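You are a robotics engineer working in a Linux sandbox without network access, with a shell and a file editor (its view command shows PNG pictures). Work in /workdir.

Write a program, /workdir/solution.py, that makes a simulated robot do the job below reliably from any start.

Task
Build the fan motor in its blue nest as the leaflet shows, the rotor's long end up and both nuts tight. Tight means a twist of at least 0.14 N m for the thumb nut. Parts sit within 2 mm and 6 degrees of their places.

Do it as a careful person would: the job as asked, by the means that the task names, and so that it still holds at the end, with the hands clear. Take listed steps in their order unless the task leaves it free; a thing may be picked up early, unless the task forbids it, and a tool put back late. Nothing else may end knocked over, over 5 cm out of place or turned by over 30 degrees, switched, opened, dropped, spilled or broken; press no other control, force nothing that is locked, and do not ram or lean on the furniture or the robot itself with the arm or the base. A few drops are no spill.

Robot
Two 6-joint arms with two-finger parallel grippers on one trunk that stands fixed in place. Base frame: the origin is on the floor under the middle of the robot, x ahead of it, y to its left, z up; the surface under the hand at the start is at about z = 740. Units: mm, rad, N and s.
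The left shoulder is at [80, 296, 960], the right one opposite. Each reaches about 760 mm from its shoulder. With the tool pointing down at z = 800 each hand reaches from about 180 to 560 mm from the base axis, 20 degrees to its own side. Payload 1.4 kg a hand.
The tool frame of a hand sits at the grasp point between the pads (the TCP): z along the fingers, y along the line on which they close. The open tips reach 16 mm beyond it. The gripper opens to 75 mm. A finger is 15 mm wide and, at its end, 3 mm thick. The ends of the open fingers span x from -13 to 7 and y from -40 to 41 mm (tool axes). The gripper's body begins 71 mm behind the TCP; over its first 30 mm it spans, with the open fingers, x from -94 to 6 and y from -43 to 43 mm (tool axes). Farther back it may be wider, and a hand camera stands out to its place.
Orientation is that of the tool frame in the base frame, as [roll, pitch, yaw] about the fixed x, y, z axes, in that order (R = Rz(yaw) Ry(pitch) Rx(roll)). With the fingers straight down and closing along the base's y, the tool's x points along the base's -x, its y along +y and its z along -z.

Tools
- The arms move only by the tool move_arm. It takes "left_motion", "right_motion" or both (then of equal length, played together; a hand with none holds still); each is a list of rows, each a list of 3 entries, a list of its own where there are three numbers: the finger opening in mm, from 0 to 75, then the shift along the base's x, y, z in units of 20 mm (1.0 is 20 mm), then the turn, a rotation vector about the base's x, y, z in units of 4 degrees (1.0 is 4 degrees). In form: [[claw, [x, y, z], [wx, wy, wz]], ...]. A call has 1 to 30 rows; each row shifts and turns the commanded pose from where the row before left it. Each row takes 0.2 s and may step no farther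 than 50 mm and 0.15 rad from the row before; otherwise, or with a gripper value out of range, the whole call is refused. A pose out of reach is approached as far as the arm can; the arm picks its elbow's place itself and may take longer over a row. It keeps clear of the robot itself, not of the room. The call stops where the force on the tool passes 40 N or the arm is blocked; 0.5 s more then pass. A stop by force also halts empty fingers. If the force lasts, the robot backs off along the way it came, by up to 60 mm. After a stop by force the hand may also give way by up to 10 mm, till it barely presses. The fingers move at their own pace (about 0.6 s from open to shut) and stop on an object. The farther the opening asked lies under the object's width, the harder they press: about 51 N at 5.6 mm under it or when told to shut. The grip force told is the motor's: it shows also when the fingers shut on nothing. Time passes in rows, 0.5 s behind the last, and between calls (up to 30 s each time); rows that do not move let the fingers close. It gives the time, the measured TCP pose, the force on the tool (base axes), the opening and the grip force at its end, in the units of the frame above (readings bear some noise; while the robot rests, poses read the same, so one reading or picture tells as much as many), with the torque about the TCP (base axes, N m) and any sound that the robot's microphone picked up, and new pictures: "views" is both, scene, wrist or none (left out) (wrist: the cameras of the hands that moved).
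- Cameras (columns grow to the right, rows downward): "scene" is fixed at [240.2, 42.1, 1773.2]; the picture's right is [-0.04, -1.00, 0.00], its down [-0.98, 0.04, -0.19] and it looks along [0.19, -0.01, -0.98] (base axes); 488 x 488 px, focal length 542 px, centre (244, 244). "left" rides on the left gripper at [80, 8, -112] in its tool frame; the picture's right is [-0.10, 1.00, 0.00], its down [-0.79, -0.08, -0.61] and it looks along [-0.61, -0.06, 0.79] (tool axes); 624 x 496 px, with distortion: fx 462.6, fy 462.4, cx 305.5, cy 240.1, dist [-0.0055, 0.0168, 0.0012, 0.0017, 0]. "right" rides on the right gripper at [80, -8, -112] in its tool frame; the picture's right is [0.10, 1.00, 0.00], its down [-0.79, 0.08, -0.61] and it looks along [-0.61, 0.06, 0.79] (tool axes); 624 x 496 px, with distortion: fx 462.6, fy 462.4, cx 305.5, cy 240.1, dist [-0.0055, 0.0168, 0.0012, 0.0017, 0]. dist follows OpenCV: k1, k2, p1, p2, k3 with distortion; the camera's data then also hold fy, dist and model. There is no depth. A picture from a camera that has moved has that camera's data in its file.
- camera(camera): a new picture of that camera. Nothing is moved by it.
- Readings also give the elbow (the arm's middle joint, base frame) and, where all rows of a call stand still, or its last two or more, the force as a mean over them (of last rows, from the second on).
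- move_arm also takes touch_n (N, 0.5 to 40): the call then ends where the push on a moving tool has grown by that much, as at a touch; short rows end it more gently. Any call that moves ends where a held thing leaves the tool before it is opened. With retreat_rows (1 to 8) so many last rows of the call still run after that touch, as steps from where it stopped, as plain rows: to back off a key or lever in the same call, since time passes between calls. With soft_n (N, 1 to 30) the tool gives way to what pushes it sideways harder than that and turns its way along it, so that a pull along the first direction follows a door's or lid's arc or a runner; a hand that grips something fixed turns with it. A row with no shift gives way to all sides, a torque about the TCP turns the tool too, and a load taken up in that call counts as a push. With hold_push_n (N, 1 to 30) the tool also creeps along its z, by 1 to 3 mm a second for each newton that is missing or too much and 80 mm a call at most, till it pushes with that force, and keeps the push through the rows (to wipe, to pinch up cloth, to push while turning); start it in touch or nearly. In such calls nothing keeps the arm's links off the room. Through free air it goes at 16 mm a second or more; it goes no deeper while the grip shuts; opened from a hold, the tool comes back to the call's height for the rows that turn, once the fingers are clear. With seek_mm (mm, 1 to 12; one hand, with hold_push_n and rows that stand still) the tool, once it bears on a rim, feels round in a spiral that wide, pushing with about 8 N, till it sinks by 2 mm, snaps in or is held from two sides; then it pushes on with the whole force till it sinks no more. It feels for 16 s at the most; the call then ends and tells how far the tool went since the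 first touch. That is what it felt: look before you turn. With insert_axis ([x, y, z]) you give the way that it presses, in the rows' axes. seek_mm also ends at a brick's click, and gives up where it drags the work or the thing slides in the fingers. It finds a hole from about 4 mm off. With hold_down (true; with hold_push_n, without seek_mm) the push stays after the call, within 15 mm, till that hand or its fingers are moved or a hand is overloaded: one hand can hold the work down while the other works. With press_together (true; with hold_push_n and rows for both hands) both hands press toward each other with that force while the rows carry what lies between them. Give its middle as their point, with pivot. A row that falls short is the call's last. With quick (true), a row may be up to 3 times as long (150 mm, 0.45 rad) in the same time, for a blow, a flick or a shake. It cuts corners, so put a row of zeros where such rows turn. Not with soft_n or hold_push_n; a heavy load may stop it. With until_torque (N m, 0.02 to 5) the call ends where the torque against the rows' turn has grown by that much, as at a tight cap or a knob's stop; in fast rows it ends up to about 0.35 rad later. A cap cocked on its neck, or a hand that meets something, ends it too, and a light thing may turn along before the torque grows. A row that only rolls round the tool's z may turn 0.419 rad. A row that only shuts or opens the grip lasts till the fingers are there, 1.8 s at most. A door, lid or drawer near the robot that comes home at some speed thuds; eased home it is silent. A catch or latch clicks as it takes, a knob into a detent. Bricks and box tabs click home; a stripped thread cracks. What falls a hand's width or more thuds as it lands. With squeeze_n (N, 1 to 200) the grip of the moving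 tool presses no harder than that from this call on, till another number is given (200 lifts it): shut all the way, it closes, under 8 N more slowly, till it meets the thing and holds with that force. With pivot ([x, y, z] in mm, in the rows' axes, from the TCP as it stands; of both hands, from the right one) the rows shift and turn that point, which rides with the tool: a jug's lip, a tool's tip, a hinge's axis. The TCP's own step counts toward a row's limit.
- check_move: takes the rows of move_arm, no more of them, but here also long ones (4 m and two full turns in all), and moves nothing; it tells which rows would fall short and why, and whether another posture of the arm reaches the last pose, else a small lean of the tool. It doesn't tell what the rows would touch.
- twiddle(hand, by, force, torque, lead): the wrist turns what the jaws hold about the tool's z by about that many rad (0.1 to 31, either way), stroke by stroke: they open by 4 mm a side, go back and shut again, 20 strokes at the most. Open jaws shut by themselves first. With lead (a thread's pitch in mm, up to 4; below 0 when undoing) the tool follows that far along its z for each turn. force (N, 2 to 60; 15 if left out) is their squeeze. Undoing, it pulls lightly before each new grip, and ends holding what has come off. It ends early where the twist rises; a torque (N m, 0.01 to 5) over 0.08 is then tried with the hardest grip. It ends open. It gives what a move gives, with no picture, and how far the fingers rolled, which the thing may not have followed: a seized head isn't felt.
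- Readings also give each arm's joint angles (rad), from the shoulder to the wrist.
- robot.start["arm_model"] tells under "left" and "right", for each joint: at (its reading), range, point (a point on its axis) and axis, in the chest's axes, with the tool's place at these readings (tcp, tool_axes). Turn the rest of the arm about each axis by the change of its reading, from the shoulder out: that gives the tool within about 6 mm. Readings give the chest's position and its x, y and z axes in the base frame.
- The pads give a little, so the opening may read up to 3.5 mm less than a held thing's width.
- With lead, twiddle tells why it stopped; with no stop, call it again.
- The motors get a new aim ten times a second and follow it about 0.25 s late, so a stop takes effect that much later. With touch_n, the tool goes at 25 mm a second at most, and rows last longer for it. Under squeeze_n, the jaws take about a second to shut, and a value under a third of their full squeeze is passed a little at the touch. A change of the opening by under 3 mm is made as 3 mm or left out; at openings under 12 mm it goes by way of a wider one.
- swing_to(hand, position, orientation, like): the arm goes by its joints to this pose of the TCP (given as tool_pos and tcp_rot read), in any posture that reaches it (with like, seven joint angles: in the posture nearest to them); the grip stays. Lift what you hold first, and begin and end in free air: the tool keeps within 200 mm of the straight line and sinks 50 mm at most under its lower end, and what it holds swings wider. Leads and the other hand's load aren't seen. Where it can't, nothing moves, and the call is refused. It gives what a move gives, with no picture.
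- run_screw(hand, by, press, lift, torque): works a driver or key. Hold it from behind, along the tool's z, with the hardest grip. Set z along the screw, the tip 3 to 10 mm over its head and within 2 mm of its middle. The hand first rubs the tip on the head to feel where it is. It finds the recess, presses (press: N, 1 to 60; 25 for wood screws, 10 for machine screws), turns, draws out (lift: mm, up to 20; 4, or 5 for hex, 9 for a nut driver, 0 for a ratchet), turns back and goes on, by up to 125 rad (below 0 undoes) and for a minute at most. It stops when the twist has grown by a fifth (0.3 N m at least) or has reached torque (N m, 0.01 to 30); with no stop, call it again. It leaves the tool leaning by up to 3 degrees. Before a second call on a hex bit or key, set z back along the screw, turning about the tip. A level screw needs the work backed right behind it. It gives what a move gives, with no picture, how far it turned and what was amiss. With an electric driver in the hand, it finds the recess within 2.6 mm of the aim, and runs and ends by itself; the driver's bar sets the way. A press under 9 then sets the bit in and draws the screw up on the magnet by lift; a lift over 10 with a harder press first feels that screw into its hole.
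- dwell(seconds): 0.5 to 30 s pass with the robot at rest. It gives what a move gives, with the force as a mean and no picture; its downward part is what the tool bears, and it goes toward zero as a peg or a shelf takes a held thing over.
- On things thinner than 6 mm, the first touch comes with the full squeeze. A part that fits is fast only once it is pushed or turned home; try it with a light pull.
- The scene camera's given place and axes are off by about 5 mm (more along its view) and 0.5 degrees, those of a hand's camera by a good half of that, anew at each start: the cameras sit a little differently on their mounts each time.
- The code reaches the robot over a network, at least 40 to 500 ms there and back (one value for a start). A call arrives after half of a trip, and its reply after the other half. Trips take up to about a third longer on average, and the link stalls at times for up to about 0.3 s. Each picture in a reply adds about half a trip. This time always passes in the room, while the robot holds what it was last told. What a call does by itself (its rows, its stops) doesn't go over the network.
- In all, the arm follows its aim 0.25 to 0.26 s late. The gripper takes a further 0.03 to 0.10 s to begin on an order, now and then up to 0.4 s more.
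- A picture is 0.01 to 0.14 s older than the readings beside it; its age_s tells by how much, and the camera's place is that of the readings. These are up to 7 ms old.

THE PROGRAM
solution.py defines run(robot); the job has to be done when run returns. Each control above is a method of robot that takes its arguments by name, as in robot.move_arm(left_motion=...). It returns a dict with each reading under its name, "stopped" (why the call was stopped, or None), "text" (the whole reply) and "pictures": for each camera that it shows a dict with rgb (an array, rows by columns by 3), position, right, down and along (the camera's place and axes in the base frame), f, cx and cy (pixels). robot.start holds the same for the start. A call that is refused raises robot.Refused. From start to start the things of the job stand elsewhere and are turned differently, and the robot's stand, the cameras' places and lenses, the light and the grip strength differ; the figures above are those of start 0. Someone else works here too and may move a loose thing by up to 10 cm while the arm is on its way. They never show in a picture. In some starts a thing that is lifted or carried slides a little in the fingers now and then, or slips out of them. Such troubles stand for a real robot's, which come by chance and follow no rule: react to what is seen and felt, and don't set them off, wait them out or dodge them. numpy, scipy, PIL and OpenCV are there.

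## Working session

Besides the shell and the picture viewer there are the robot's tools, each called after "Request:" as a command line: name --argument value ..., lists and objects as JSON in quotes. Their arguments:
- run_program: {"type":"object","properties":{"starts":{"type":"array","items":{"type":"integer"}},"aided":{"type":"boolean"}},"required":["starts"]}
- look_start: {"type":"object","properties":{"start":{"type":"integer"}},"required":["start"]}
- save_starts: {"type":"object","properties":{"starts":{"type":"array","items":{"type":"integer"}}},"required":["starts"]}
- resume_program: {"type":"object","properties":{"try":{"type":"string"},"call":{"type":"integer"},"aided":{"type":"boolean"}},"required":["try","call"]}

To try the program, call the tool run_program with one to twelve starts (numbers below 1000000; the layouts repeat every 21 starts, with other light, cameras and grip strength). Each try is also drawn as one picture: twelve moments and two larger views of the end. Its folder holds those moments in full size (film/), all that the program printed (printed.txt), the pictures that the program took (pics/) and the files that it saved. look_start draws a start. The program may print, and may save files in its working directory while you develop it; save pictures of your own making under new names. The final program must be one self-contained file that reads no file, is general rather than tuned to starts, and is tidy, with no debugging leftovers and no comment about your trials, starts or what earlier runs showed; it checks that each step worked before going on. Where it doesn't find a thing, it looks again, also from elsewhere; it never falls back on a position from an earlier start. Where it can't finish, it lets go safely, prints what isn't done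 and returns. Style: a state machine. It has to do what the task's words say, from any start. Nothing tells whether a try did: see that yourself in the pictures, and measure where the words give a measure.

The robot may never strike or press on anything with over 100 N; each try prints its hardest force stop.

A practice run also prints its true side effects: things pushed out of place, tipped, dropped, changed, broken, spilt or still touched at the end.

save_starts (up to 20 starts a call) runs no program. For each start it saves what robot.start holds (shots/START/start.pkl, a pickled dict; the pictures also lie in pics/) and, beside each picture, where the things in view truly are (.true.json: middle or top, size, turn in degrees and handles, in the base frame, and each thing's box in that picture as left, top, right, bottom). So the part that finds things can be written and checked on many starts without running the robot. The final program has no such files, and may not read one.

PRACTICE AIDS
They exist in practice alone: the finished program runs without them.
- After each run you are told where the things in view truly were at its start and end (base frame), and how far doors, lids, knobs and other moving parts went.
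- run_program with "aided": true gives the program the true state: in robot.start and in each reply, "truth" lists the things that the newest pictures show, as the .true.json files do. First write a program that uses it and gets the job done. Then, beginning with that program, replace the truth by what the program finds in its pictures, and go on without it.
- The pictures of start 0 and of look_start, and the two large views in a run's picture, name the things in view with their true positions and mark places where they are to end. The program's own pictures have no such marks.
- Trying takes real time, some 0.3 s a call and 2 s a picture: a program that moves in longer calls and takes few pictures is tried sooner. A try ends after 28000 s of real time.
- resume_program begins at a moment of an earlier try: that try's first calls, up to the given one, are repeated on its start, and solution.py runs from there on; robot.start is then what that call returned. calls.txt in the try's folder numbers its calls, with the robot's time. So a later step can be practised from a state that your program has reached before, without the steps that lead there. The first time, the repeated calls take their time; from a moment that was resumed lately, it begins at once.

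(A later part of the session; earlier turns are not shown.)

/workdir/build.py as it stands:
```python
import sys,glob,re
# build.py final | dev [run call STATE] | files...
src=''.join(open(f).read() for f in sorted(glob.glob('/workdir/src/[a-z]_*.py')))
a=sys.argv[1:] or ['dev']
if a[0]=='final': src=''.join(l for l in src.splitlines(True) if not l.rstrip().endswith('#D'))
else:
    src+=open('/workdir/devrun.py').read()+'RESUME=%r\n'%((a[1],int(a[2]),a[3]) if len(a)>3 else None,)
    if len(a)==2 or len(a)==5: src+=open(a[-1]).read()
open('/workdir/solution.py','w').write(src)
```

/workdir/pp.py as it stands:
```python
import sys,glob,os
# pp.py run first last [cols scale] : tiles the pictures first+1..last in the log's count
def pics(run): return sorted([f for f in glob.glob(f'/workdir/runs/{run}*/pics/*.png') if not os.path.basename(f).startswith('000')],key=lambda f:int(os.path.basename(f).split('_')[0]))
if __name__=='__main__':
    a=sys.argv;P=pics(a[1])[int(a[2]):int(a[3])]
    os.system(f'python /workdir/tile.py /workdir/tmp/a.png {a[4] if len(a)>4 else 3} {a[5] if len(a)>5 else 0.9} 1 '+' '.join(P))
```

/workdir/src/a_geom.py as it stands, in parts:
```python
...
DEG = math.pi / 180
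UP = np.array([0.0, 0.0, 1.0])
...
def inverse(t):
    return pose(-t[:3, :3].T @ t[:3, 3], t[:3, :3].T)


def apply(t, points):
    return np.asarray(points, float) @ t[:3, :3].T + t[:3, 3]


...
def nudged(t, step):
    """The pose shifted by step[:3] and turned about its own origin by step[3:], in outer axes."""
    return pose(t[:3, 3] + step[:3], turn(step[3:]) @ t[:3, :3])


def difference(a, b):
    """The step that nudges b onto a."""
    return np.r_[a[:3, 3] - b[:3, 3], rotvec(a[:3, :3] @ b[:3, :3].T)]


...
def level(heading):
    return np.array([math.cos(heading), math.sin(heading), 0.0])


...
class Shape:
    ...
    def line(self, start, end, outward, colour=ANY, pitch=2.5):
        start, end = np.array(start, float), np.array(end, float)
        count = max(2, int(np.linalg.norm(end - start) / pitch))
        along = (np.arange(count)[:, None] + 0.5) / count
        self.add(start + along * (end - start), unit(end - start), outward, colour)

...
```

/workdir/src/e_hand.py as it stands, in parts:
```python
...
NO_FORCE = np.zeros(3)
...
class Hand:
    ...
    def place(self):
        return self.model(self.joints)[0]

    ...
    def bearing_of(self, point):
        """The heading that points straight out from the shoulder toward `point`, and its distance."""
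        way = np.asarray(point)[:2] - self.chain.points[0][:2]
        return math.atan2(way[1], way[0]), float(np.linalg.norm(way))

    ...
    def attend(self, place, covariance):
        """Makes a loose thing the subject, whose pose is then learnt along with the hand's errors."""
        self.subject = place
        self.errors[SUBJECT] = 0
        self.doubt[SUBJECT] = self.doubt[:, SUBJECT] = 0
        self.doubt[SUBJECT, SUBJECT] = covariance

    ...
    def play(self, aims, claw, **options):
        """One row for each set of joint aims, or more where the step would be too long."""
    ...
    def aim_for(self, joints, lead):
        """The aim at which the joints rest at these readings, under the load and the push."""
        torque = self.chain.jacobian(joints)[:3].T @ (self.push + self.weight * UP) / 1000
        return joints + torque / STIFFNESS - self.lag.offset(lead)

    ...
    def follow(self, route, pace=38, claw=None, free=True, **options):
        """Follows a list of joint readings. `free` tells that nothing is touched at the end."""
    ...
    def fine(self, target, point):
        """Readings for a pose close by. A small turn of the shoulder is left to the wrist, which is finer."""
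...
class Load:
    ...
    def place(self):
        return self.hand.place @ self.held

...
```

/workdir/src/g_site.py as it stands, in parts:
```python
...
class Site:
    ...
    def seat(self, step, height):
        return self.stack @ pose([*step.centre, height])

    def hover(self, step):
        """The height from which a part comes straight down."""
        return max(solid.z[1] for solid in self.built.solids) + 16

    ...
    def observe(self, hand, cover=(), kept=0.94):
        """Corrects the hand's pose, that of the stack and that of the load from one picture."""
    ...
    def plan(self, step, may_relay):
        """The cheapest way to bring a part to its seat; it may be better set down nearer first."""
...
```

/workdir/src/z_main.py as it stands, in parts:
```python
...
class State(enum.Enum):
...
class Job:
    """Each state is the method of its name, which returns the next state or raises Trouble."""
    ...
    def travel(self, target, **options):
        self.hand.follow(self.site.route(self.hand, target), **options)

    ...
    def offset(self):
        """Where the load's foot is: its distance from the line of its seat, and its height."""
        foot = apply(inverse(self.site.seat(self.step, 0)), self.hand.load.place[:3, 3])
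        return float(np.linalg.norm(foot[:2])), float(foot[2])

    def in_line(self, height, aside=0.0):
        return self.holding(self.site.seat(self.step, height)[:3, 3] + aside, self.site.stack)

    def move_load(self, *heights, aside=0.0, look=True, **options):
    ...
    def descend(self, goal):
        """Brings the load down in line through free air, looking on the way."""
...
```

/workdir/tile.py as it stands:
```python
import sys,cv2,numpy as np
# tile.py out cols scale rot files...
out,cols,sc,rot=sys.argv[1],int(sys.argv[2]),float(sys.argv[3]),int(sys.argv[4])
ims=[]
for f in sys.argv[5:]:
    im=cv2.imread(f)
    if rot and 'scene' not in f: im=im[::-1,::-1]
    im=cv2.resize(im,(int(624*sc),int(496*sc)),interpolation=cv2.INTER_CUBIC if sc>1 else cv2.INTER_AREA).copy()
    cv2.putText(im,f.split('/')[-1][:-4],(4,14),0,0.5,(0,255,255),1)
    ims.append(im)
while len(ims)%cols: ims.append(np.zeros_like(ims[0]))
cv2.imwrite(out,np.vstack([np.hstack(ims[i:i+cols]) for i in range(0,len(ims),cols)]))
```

View /workdir/tmp/a.png

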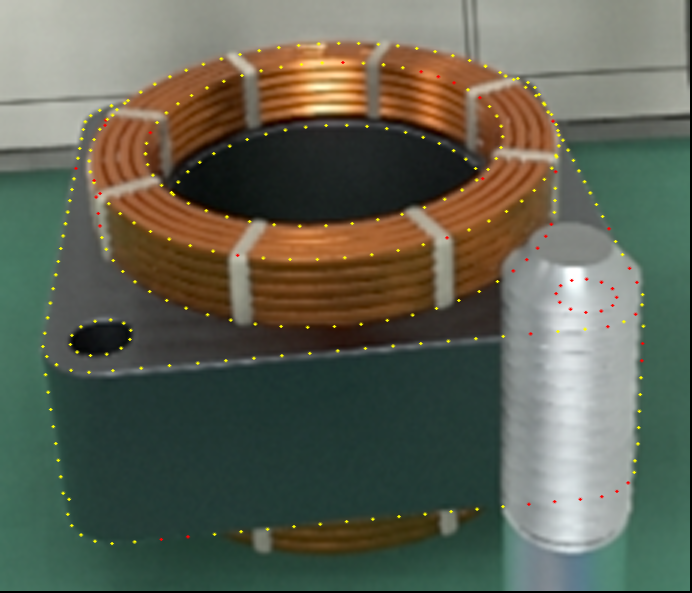

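```bash
cd /workdir && L=runs/038_start64/log.txt; cut -c1-200 $L | grep -v '^$' | awk '/== SURVEY stator call 62/{f=1} /== PICK stator call 104/{f=0} f' | grep -E 'see|plan|chart|stack'; python pp.py 038_start64 36 39; grep -h 'see ' runs/038_start6[47]/log.txt | awk '{print}' | cut -c1-60 | sed 's/miss.*//' | paste - - - | head -32
```

```text
  chart [('stator', 650.0, 172.0), ('rotor', 415.0, 231.0), ('bearing', 447.0, 111.0), ('thumb nut', 330.0, 102.0), ('thumb nut', 554.0, -185.0), ('front bracket', 559.0, -101.0)]
  plan left 13.5 [650.   172.29 740.  ] [30.    1.4   2.37] None
  see 0.89 [ 3.03  0.44 -0.5   0.04  0.14  1.42] miss [-19.1   -2.06  50.03  -0.16  -0.3   -0.43]
  see 0.83 [ 3.28  3.17  1.81 -0.02  0.09  0.26] miss [-3.97 -0.5  26.41 -0.15  0.12 -0.22]
  see 0.53 [ 0.43  1.85  1.08 -0.06  0.08 -0.  ] miss [-1.61  0.46  1.88 -0.07  0.16 -0.02]
[0.97/149][0.82/180] on stack 0.24 351 [ 0.2   0.25 21.04 -1.24  0.5  -0.74]
  chart [('rotor', 418.0, 230.0), ('stator', 655.0, 170.0), ('bearing', 449.0, 109.0), ('thumb nut', 330.0, 101.0), ('front bracket', 559.0, -101.0), ('thumb nut', 552.0, -186.0)]
  plan left 14.0 [654.52 169.75 740.03] [34.    1.72  2.38] None
  see 0.88 [-5.28 -1.52 -2.34 -0.04  0.31  0.71] miss [-19.41  -2.34  51.23  -0.14  -0.65  -0.1 ]
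  see 0.73 [ 1.72 -0.4   0.99 -0.    0.02  0.06] miss [-5.49 -2.18 24.63  0.01  0.28 -0.27]
  see 0.58 [ 0.08  2.17  0.63 -0.11  0.08 -0.03] miss [-0.73  0.99  2.86  0.14  0.38  0.03]
[0.99/166][0.92/183] on stack 0.24 356 [ 0.07  0.55 26.01 -1.34 -0.11 -0.6 ]
  chart [('stator', 648.0, 177.0), ('rotor', 416.0, 232.0), ('bearing', 448.0, 111.0), ('thumb nut', 331.0, 102.0), ('front bracket', 561.0, -102.0), ('thumb nut', 554.0, -186.0)]
  plan left 12.9 [648.2  177.22 740.  ] [30.    1.58  2.25] None
  see 0.89 [ 4.19 -5.61 -0.46 -0.09  0.08  1.16] miss [-18.95   0.41  49.73   0.09  -0.2   -0.04]
  see 0.83 [ 2.95  0.4   2.11 -0.01 -0.01  0.15] miss [-2.93 -1.35 26.24 -0.14 -0.15 -0.62]
  see 0.31 [ 0.51  0.73  1.2  -0.03  0.01 -0.04] miss [ 3.86  2.    3.75 -0.29 -0.37  0.16]
[0.93/135][0.82/185] on stack 0.24 352 [-0.64  0.11 26.3  -0.66 -0.62 -0.27]
  chart [('rotor', 419.0, 232.0), ('stator', 653.0, 172.0), ('bearing', 449.0, 110.0), ('thumb nut', 331.0, 101.0), ('thumb nut', 553.0, -185.0), ('front bracket', 559.0, -101.0)]
  plan left 14.4 [652.67 171.57 740.02] [34.    2.07  2.46] None
  see 0.92 [ 5.06 -0.87 -0.04 -0.01 -0.01 -0.  ] 	  see 0.93 [-0.06  2.45  0.25 -0.14 -0.01 -0.04] 	  see 0.96 [ 0.11  0.62 -0.3   0.02 -0.02  0.03] 
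  see 0.94 [ 0.26 -0.02 -0.05  0.03 -0.02  0.  ] 	  see 0.89 [ 5.18  1.8  -0.37  0.06  0.34  0.73] 	  see 0.84 [4.67 4.32 3.05 0.   0.06 0.3 ] 
  see 0.58 [ 0.85  1.32  0.96 -0.1   0.09  0.13] 	  see 0.89 [ 3.03  0.44 -0.5   0.04  0.14  1.42] 	  see 0.83 [ 3.28  3.17  1.81 -0.02  0.09  0.26] 
  see 0.53 [ 0.43  1.85  1.08 -0.06  0.08 -0.  ] 	  see 0.88 [-5.28 -1.52 -2.34 -0.04  0.31  0.71] 	  see 0.73 [ 1.72 -0.4   0.99 -0.    0.02  0.06] 
  see 0.58 [ 0.08  2.17  0.63 -0.11  0.08 -0.03] 	  see 0.89 [ 4.19 -5.61 -0.46 -0.09  0.08  1.16] 	  see 0.83 [ 2.95  0.4   2.11 -0.01 -0.01  0.15] 
  see 0.31 [ 0.51  0.73  1.2  -0.03  0.01 -0.04] 	  see 0.85 [-3.63 -3.29 -1.77 -0.14  0.23  0.38] 	  see 0.73 [ 1.1  -1.17  0.65 -0.02  0.02  0.03] 
  see 0.65 [-0.07 -0.17  0.49 -0.04  0.03  0.08] 	  see 0.62 [ 0.06  0.48 -0.64 -0.02  0.02 -0.03] 	  see 0.94 [ 0.2  -4.17  0.66 -0.09 -0.03 -0.  ] 
  see 0.92 [-0.98 -0.72  0.21 -0.05  0.01  0.02] 	  see 0.92 [ 0.12  1.5   0.1   0.07 -0.03 -0.02] 	  see 0.93 [-0.63 -0.24 -0.21 -0.03  0.03 -0.  ] 
  see 0.91 [-0.18 -1.79  0.06 -0.01 -0.03  0.  ] 	  see 0.96 [-1.14 -0.81 -0.82  0.03 -0.05  0.03] 	  see 0.93 [ 0.39  0.51  0.22 -0.03 -0.02 -0.01] 
  see 0.93 [-0.05 -0.15  0.06 -0.01 -0.04  0.  ] 	  see 0.93 [ 3.17  1.81 -0.04 -0.26 -0.04 -0.22] 	  see 0.9 [ 0.17  0.55  0.61 -0.17 -0.02  0.05] 
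  see 0.88 [ 0.61 -0.02  0.28 -0.04 -0.07 -0.07] 	  see 0.9 [ 0.52 -0.17  0.97  0.   -0.04 -0.03] 	  see 0.91 [-0.12 -0.07  0.14 -0.01  0.01 -0.  ] 
  see 0.94 [-0.16 -3.89  1.95 -0.47  0.08  0.26] 	  see 0.9 [-0.78 -0.1  -0.17 -0.07  0.   -0.04] 	  see 0.9 [-0.15  0.12 -0.27 -0.04 -0.01 -0.  ] 
  see 0.89 [-0.29 -0.72  0.13 -0.09  0.   -0.05] 	  see 0.96 [ 1.67 -1.32  1.12 -0.04 -0.03  0.  ] 	  see 0.96 [-0.14  0.39  0.63 -0.02 -0.02 -0.  ] 
  see 0.93 [-0.26  0.34  0.18 -0.01 -0.02 -0.  ] 	  see 0.94 [-0.14 -0.02  0.38 -0.01 -0.02  0.  ] 	  see 0.93 [ 1.16 -0.39  0.12 -0.03 -0.03 -0.  ] 
  see 0.93 [ 0.37 -0.59  0.38 -0.01 -0.03 -0.02] 	  see 0.96 [-0.01 -0.21 -0.08 -0.01 -0.02  0.01] 	  see 0.96 [ 0.3   0.68  0.62 -0.   -0.06 -0.  ] 
  see 0.98 [-0.19 -2.85  0.42 -0.03 -0.01  0.  ] 	  see 0.96 [-0.36  0.52 -0.15 -0.02 -0.01  0.  ] 	  see 0.92 [-0.17  0.05  0.09 -0.01 -0.02  0.  ] 
  see 0.93 [-0.17 -0.14  0.1  -0.01 -0.02 -0.  ] 	  see 0.44 [ 4.38  0.21  0.23 -0.   -0.02 -0.  ] 	  see 0.45 [ 4.82  0.2   0.23 -0.   -0.02 -0.  ] 
  see 0.43 [ 3.59  1.63  0.26 -0.   -0.02 -0.  ] 	  see 0.47 [ 5.82  3.06  0.2  -0.   -0.02  0.  ] 	  see 0.47 [ 3.94 -1.01  0.32 -0.01 -0.02 -0.  ] 
  see 0.46 [ 4.37  0.09  0.22 -0.   -0.02 -0.  ] 	  see 0.47 [ 4.73  1.91  0.22 -0.   -0.02  0.  ] 	  see 0.43 [ 4.06  0.66  0.25 -0.01 -0.02 -0.  ] 
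  see 0.46 [ 4.53 -0.32  0.23 -0.   -0.02 -0.  ] 	  see 0.43 [ 5.34  0.3   0.2  -0.   -0.01 -0.  ] 	  see 0.91 [ 1.93  1.16  0.94 -0.12 -0.04  0.01] 
  see 0.99 [ 0.63  0.22  0.51 -0.07  0.01 -0.01] 	  see 0.96 [-0.11 -0.15  0.15 -0.06  0.01 -0.01] 	  see 0.95 [-0.08  0.05 -0.12 -0.03 -0.01  0.  ] 
  see 0.92 [ 0.39 -0.52  0.33  0.17  0.1   0.01] 	  see 0.91 [ 0.15 -0.55  0.39  0.07  0.02  0.02] 	  see 0.87 [ 0.21 -0.31  0.58  0.05 -0.03  0.01] 
  see 0.83 [ 0.34  0.37  0.37 -0.01 -0.02  0.  ] 	  see 0.85 [ 3.54 -4.66 -0.71  0.02  0.04  0.  ] 	  see 0.86 [-0.24 -1.8   0.01 -0.06  0.06  0.02] 
  see 0.82 [-0.25 -0.85  0.02 -0.03  0.05 -0.  ] 	  see 0.82 [ 0.48  0.36  0.24 -0.    0.03  0.01] 	  see 0.91 [ 2.11 -0.29 -0.13 -0.   -0.01  0.  ] 
  see 0.04 [-0.01 -0.19 -0.03  0.    0.    0.  ] 	  see 0.92 [ 1.13 -0.82 -0.08  0.01 -0.02 -0.  ] 	  see 0.95 [ 0.1   0.5  -0.19  0.   -0.01 -0.  ] 
  see 0.96 [-0.03  0.39  0.1  -0.01 -0.05  0.  ] 	  see 0.96 [ 0.44  0.18  0.46  0.   -0.04 -0.01] 	
```

View /workdir/tmp/a.png

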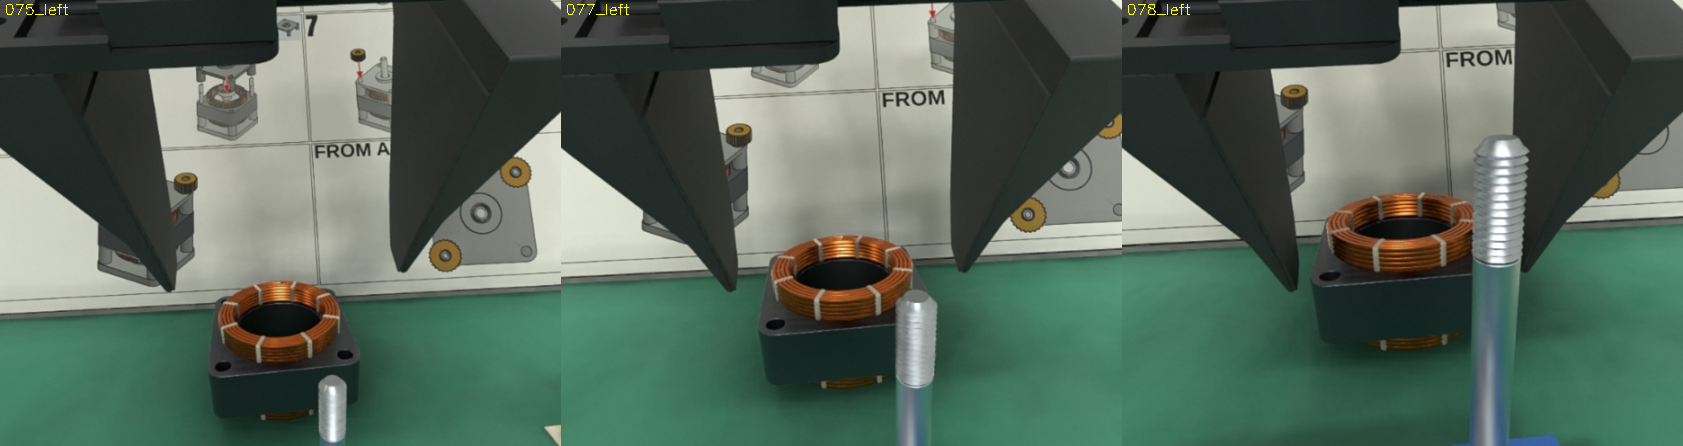

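```bash
cd /workdir && cat > x1.py <<'EOF'
KEEP=False
def H(job): return apply(inverse(job.site.seat(job.step,0)),job.hand.load.place[:3,3]).round(1)
def bear(job,height,force,amp=0,lines=5,aside=0.0):
    hand=job.hand
    joints=hand.fine(job.in_line(height,aside),hand.load.place[:3,3]);aims=[]
    lead=np.clip((joints-hand.joints)/1.2e-3,-1,1)*0
    for share in (0.33,0.66,1):
        hand.push=-share*force*UP;aims.append(hand.aim_for(joints,lead))
    if amp:
        for k in range(lines):
            a=k*math.pi/lines*2+0.0;w=np.array([0,0,0,math.cos(a),math.sin(a),0])*amp
            aims+=[aims[2]+w,aims[2],aims[2]-w,aims[2]]
    aims+=[aims[2]]
    hand.play(aims,hand.claw);hand.push=NO_FORCE
def insert(job):
    global trace
    hand,site,step=job.hand,job.site,job.step;gate=step.gates[0];t=trace;trace=lambda *a,**k:None
    site.attend(hand);job.travel(job.in_line(site.hover(step)+3),look=True);site.observe(hand)
    job.descend(gate+3)
    inward=-level(hand.bearing_of(site.stack[:3,3])[0])
    for rep in range(6):
        for name in 'BCDE':
            job.move_load(max(gate+6,0),pace=3,look=False,free=False)
            for k in range(3):
                if job.offset()[1]<gate+1.5: job.move_load(gate+8,pace=3,look=False,free=False)
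            job.move_load(gate+2.5,pace=2);h0=H(job)
            job.move_load(gate,gate-3.5,aside=0.5*inward,pace=1.5,free=False,look=False);h1=H(job)
            if name=='B': bear(job,gate-3.5,2)
            if name=='C': bear(job,gate-3.5,5)
            if name=='D': bear(job,gate-3.5,2,0.015)
            if name=='E': bear(job,gate-3.5,2,0.028)
            t(name,h0,h1,H(job),(difference(hand.place,job.in_line(0))[3:]/DEG).round(1))
            if H(job)[2]<97:
                for h in np.arange(H(job)[2]+6,gate,6): job.move_load(h,pace=2,look=False,free=False)
    return State.END
Job.insert=insert
EOF
python build.py dev 038_start67 152 INSERT x1.py
```

```text
(no output)
```

Request:
resume_program --try "038_start67" --call 152 --aided true

```text
start 67: the program ran to its end; ended at 527 s after 102 calls; force stops 0; side effects: mo bearing b is still touched; picture: runs/039_start67/film.png
truly, at the start (base frame, mm): ball bearing middle [394.0, -120.0, 743.0], turned -128.0 degrees; ball bearing middle [458.0, 155.0, 743.0], turned -105.0 degrees; wound stator middle [564.0, 141.0, 758.0], turned 31.0 degrees; rotor middle [668.0, 31.0, 786.0], turned 56.0 degrees; front motor bracket middle [362.0, -219.0, 752.0], turned 57.0 degrees; thumb nut middle [449.0, -50.0, 746.0], turned -62.0 degrees; thumb nut middle [336.0, -56.0, 746.0], turned -129.0 degrees; rear motor bracket middle [535.0, -10.0, 783.0], turned -90.0 degrees
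truly, at the end (base frame, mm): ball bearing middle [535.0, -10.0, 842.0], turned -119.0 degrees; wound stator middle [535.0, -10.0, 780.0], turned 91.0 degrees; rotor middle [535.0, -10.0, 796.0], turned 40.0 degrees; front motor bracket middle [362.0, -219.0, 752.0], turned 57.0 degrees; thumb nut middle [449.0, -50.0, 746.0], turned -62.0 degrees; thumb nut middle [336.0, -56.0, 746.0], turned -129.0 degrees; rear motor bracket middle [535.0, -10.0, 783.0], turned -90.0 degrees; motor leaflet middle [814.0, -10.0, 873.0], turned -90.0 degrees
```

```bash
cd /workdir && cat runs/039*/log.txt | sort | cut -c1-150
```

```text
== INSERT upper bearing call 152 pics 0 t 0 real 0
B [  2.    1.7 108.5] [  2.3   1.6 100.4] [  2.    1.4 100.4] [ 0.5 -0.3 -0. ]
B [ -1.2  -0.4 103.9] [ 1.1  1.  98.2] [ 1.   0.9 98.1] [ 0.3 -0.1 -0.1]
B [ -1.4  -1.2 101.8] [ 1.   0.4 98.7] [ 0.6  0.2 98.4] [ 0.3  0.  -0.1]
B [ -1.7  -1.1 106.3] [ 1.6  1.3 98.4] [ 0.8  0.8 98.2] [ 0.5 -0.1 -0. ]
B [ -1.9  -2.  100.5] [ 1.6  0.6 99.2] [ 0.1 -0.3 99. ] [-0.1  0.  -0. ]
B [-1.9 -1.7 99.3] [ 1.4  0.7 98.4] [ 1.1  0.6 97.4] [ 0.2 -0.1 -0. ]
C [ -0.6   0.  102.8] [  1.9   1.6 100.8] [  0.4   1.  100.3] [ 0.4 -0.1 -0. ]
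C [ -0.8  -0.9 106.8] [ 1.9  1.1 98.6] [-0.7 -0.4 97.5] [ 0.2  0.3 -0.1]
C [ -1.   -0.9 103.9] [ 1.1  0.5 97.9] [-0.6 -0.4 96.7] [ 0.1  0.1 -0. ]
C [ -1.5  -1.  103.4] [ 1.7  1.2 99.1] [ 1.1  0.8 98.3] [ 0.5 -0.1  0. ]
C [ -2.   -0.8 102.5] [ 0.4  0.5 98.9] [-0.8 -0.  97.1] [ 0.1  0.3 -0. ]
C [ -2.5  -1.5 102.6] [ 2.6  1.6 98.8] [ 0.  -0.  97.9] [ 0.1 -0.1 -0. ]
D [ -0.7  -0.5 102.5] [ 1.6  0.9 99.5] [ 0.6  0.3 98.8] [ 0.2 -0.  -0.1]
D [ -1.   -0.5 104.3] [ 1.7  1.1 99. ] [-1.2 -0.7 98.3] [-0.   0.3 -0. ]
D [ -1.6  -0.9 102.2] [ 1.3  0.8 99.3] [-0.   0.1 98.4] [ 0.2  0.2 -0.1]
D [ -1.8  -0.6 100.2] [ 0.9  1.  98.4] [-0.9  0.3 97.7] [ 0.1  0.2 -0. ]
D [ -2.2  -0.7 101.7] [  1.8   1.4 100.9] [ -0.1   0.4 100.6] [ 0.2  0.  -0.1]
D [-2.  -1.  99.9] [ 1.9  1.2 98.7] [-0.5 -0.2 98.6] [ 0.2  0.3 -0.1]
E [ -1.4  -0.8 100.7] [ 0.3  0.3 98.6] [ 0.1 -0.3 98.3] [ 0.2  0.1 -0.3]
E [ -1.5  -0.8 102. ] [ 0.5  0.3 99.7] [-0.3  0.4 98.8] [ 0.1  0.3 -0. ]
E [ -1.6  -0.4 103.7] [ 1.   0.7 98. ] [-1.2 -0.6 97.6] [-0.1  0.4 -0.1]
E [ -1.8  -0.8 102.9] [ 1.   0.8 98.7] [-0.5  0.1 98.2] [ 0.2  0.3 -0.1]
E [ -1.8  -1.3 104.5] [ 2.1  1.3 98.3] [ 0.8  0.4 98. ] [ 0.2 -0.1 -0.1]
E [ -2.3  -1.5 102. ] [  2.4   1.4 100.4] [  0.7  -0.3 100. ] [-0.  -0.1 -0.2]
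```

```bash
cd /workdir && cat > x1.py <<'EOF'
KEEP=False
def H(job): return apply(inverse(job.site.seat(job.step,0)),job.hand.load.place[:3,3]).round(1)
def TR(job): return [(t['name'][:4],*t['centre'][:2],t['foot_top_z'][0]-740,t.get('tilt')) for t in job.robot.truth if t['name'][:4] in('ball','roto') and t['centre'][2]>770]
def insert(job):
    global trace
    hand,site,step=job.hand,job.site,job.step;gate=step.gates[0];t=trace;trace=lambda *a,**k:None
    site.attend(hand);job.travel(job.in_line(site.hover(step)+3),look=True);site.observe(hand)
    job.descend(gate+3)
    t([x for x in job.robot.truth if x['name'][:4] in('ball','roto')])
    inward=-level(hand.bearing_of(site.stack[:3,3])[0])
    for rep in range(3):
        job.move_load(gate,gate-3.5,aside=0.5*inward,pace=1.5,free=False,look=True);t('start',H(job),TR(job))
        for amp,a in [(amp,a) for amp in (2,4) for a in range(0,360,60)]:
            h=H(job)[2]
            w=level((a+120*rep)*DEG)*amp*DEG
            tgt=nudged(job.in_line(h-0.5)@hand.load.held,np.r_[0,0,0,w])@inverse(hand.load.held)
            hand.push=-3*UP
            hand.follow(hand.line([tgt]),pace=6,free=False,look=True)
            t((w/DEG).round(1),H(job),(difference(hand.place,job.in_line(0))[3:]/DEG).round(1),TR(job))
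            if H(job)[2]<95: break
        hand.push=NO_FORCE
        for h in np.arange(H(job)[2]+6,gate+12,6): job.move_load(h,pace=2,look=False,free=False)
        job.move_load(gate+2.5,pace=2)
    return State.END
Job.insert=insert
EOF
python build.py dev 038_start67 152 INSERT x1.py
```

```text
(no output)
```

Request:
resume_program --try "038_start67" --call 152 --aided true

```text
start 67: the program ran to its end; ended at 405 s after 50 calls; force stops 0; side effects: mo bearing b is still touched; picture: runs/040_start67/film.png
truly, at the start (base frame, mm): ball bearing middle [394.0, -120.0, 743.0], turned -128.0 degrees; ball bearing middle [458.0, 155.0, 743.0], turned -105.0 degrees; wound stator middle [564.0, 141.0, 758.0], turned 31.0 degrees; rotor middle [668.0, 31.0, 786.0], turned 56.0 degrees; front motor bracket middle [362.0, -219.0, 752.0], turned 57.0 degrees; thumb nut middle [449.0, -50.0, 746.0], turned -62.0 degrees; thumb nut middle [336.0, -56.0, 746.0], turned -129.0 degrees; rear motor bracket middle [535.0, -10.0, 783.0], turned -90.0 degrees
truly, at the end (base frame, mm): ball bearing middle [533.0, -11.0, 842.0], turned -119.0 degrees; wound stator middle [535.0, -10.0, 780.0], turned 91.0 degrees; rotor middle [534.0, -10.0, 796.0], turned 41.0 degrees; front motor bracket middle [362.0, -219.0, 752.0], turned 57.0 degrees; thumb nut middle [449.0, -50.0, 746.0], turned -62.0 degrees; thumb nut middle [336.0, -56.0, 746.0], turned -129.0 degrees; rear motor bracket middle [535.0, -10.0, 783.0], turned -90.0 degrees; motor leaflet middle [814.0, -10.0, 873.0], turned -90.0 degrees
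```

```bash
cd /workdir && cat runs/040*/log.txt | cut -c1-900
```

```text
== INSERT upper bearing call 152 pics 0 t 0 real 0
[{'name': 'ball bearing', 'centre': [534.0, -10.0, 850.0], 'size': [22.0, 22.0, 7.0], 'yaw': -118.0, 'tilt': 1, 'foot_top_z': [846.0, 854.0]}, {'name': 'rotor', 'centre': [535.0, -9.0, 797.0], 'size': [35.0, 35.0, 93.0], 'yaw': 41.0, 'tilt': 0, 'foot_top_z': [750.0, 843.0]}]
start [  0.6   0.9 101.5] [('ball', 535.0, -9.0, 102.0, 1), ('roto', 535.0, -9.0, 10.0, 0)]
[2. 0. 0.] [  0.8   1.2 102.5] [ 1.8 -0.2  0. ] [('ball', 535.0, -10.0, 101.0, 2), ('roto', 535.0, -9.0, 10.0, 0)]
[1.  1.7 0. ] [  0.6   0.6 102.2] [ 1.   1.5 -0.1] [('ball', 535.0, -10.0, 101.0, 2), ('roto', 535.0, -10.0, 10.0, 0)]
[-1.   1.7  0. ] [  0.7   0.6 101.1] [-0.5  2.1 -0.1] [('ball', 535.0, -10.0, 101.0, 3), ('roto', 535.0, -10.0, 10.0, 0)]
[-2.  0.  0.] [  0.3   1.8 102.2] [-1.4  0.  -0.2] [('ball', 535.0, -10.0, 101.0, 1), ('roto', 535.0, -9.0, 10.0, 0)]
[-1.  -1.7  0. ] [  0.2   1.5 102.2] [-0.7 -1.3 -0.1] [('ball', 534.0, -10.0, 101.0, 1), ('roto', 535.0, -10.0, 10.0, 0)]
[ 1.  -1.7  0. ] [  0.2   0.2 102.2] [ 0.5 -1.7 -0.1] [('ball', 534.0, -10.0, 101.0, 1), ('roto', 534.0, -10.0, 10.0, 1)]
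[4. 0. 0.] [  1.4  -0.6 102.5] [ 3.7 -0.7 -0.1] [('ball', 534.0, -10.0, 100.0, 4), ('roto', 535.0, -10.0, 10.0, 0)]
[2.  3.5 0. ] [  0.3   0.8 100.7] [ 1.7  3.7 -0.2] [('ball', 535.0, -10.0, 100.0, 4), ('roto', 534.0, -10.0, 10.0, 0)]
[-2.   3.5  0. ] [  0.5   0.7 100.4] [-1.5  3.7 -0. ] [('ball', 535.0, -10.0, 99.0, 4), ('roto', 535.0, -10.0, 10.0, 0)]
[-4.  0.  0.] [  0.7   1.8 101.2] [-3.6  0.1 -0.2] [('ball', 535.0, -9.0, 99.0, 4), ('roto', 535.0, -9.0, 10.0, 0)]
[-2.  -3.5  0. ] [  0.    0.8 101.3] [-1.8 -3.1 -0.3] [('ball', 534.0, -10.0, 99.0, 3), ('roto', 534.0, -10.0, 10.0, 1)]
[ 2.  -3.5  0. ] [ -0.2   0.2 100.9] [ 1.2 -3.4  0. ] [('ball', 533.0, -11.0, 99.0, 3), ('roto', 534.0, -10.0, 10.0, 1)]
start [ 2.2  1.4 99.7] [('ball', 536.0, -9.0, 100.0, 0), ('roto', 535.0, -9.0, 10.0, 1)]
[-1.   1.7  0. ] [ 1.   1.9 99.7] [-0.9  1.3  0.1] [('ball', 535.0, -10.0, 99.0, 2), ('roto', 535.0, -10.0, 10.0, 0)]
[-2.  0.  0.] [  1.    1.2 100.9] [-1.1  0.3  0. ] [('ball', 535.0, -10.0, 99.0, 1), ('roto', 535.0, -10.0, 10.0, 0)]
[-1.  -1.7  0. ] [ -0.5   1.1 100.7] [-0.7 -1.3  0. ] [('ball', 533.0, -10.0, 100.0, 1), ('roto', 534.0, -10.0, 9.0, 1)]
[ 1.  -1.7  0. ] [ -1.    0.8 100.9] [ 0.8 -1.7  0.1] [('ball', 533.0, -11.0, 99.0, 1), ('roto', 534.0, -10.0, 9.0, 2)]
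[ 2. -0.  0.] [  1.1  -0.5 100.2] [ 1.8 -0.3 -0.1] [('ball', 535.0, -12.0, 99.0, 2), ('roto', 535.0, -11.0, 9.0, 2)]
[1.  1.7 0. ] [ 1.9  0.7 99.9] [ 1.1  1.2 -0.1] [('ball', 536.0, -11.0, 99.0, 2), ('roto', 535.0, -10.0, 9.0, 1)]
[-2.   3.5  0. ] [ 2.2  1.  99.8] [-1.4  3.1 -0.1] [('ball', 536.0, -10.0, 99.0, 4), ('roto', 535.0, -10.0, 10.0, 1)]
[-4.  0.  0.] [ -0.2   2.9 100.3] [-3.4  0.2 -0.1] [('ball', 533.0, -8.0, 99.0, 3), ('roto', 534.0, -9.0, 9.0, 2)]
[-2.  -3.5  0. ] [ -1.3   1.  100.5] [-1.7 -3.1 -0.1] [('ball', 532.0, -10.0, 99.0, 3), ('roto', 534.0, -10.0, 9.0, 2)]
[ 2.  -3.5  0. ] [ -0.3   1.3 100.2] [ 1.7 -3.3  0.2] [('ball', 534.0, -11.0, 99.0, 3), ('roto', 534.0, -10.0, 10.0, 1)]
[ 4. -0.  0.] [ 2.1 -1.  99.3] [ 3.5 -0.4 -0.3] [('ball', 536.0, -11.0, 99.0, 3), ('roto', 535.0, -10.0, 9.0, 1)]
[2.  3.5 0. ] [ 1.8  0.3 99. ] [ 1.9  3.  -0.3] [('ball', 536.0, -10.0, 98.0, 4), ('roto', 535.0, -10.0, 10.0, 1)]
start [ 1.1  0.9 99.1] [('ball', 535.0, -10.0, 99.0, 1), ('roto', 535.0, -10.0, 10.0, 0)]
[-1.  -1.7  0. ] [  0.4   1.7 100.3] [-0.  -1.5 -0.1] [('ball', 534.0, -10.0, 99.0, 1), ('roto', 535.0, -10.0, 10.0, 1)]
[ 1.  -1.7  0. ] [ -0.3   0.5 100. ] [ 0.7 -1.9 -0.1] [('ball', 533.0, -10.0, 99.0, 1), ('roto', 534.0, -10.0, 9.0, 1)]
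[ 2. -0.  0.] [ 0.7 -0.7 98.7] [ 1.6 -0.2 -0.1] [('ball', 535.0, -12.0, 99.0, 1), ('roto', 535.0, -10.0, 9.0, 1)]
[1.  1.7 0. ] [ 1.8  0.  98.4] [ 0.7  1.3 -0.2] [('ball', 536.0, -11.0, 99.0, 2), ('roto', 535.0, -10.0, 9.0, 1)]
[-1.   1.7  0. ] [ 1.8  0.6 98.5] [-0.5  1.6 -0.1] [('ball', 536.0, -10.0, 99.0, 2), ('roto', 535.0, -10.0, 9.0, 1)]
[-2.  0.  0.] [ 0.5  1.4 99.8] [-1.7  0.  -0.1] [('ball', 535.0, -9.0, 99.0, 2), ('roto', 535.0, -10.0, 10.0, 1)]
[-2.  -3.5  0. ] [ -0.3   1.3 100.1] [-1.4 -3.4 -0.1] [('ball', 533.0, -10.0, 98.0, 3), ('roto', 534.0, -10.0, 9.0, 1)]
[ 2.  -3.5  0. ] [ -0.    0.5 100.3] [ 1.7 -3.8  0.1] [('ball', 533.0, -11.0, 98.0, 4), ('roto', 534.0, -10.0, 9.0, 1)]
[ 4. -0.  0.] [ 0.9 -0.5 98.4] [ 3.7 -0.1 -0.2] [('ball', 535.0, -11.0, 98.0, 4), ('roto', 535.0, -10.0, 9.0, 1)]
[2.  3.5 0. ] [ 1.7  0.9 98.2] [ 2.   3.1 -0.2] [('ball', 536.0, -10.0, 98.0, 4), ('roto', 535.0, -10.0, 9.0, 1)]
[-2.   3.5  0. ] [ 1.1  0.7 98.2] [-1.5  3.6  0.1] [('ball', 535.0, -10.0, 97.0, 4), ('roto', 535.0, -10.0, 10.0, 0)]
[-4.  0.  0.] [-0.3  1.6 99.2] [-3.7  0.3  0. ] [('ball', 533.0, -9.0, 98.0, 4), ('roto', 534.0, -9.0, 9.0, 1)]
```

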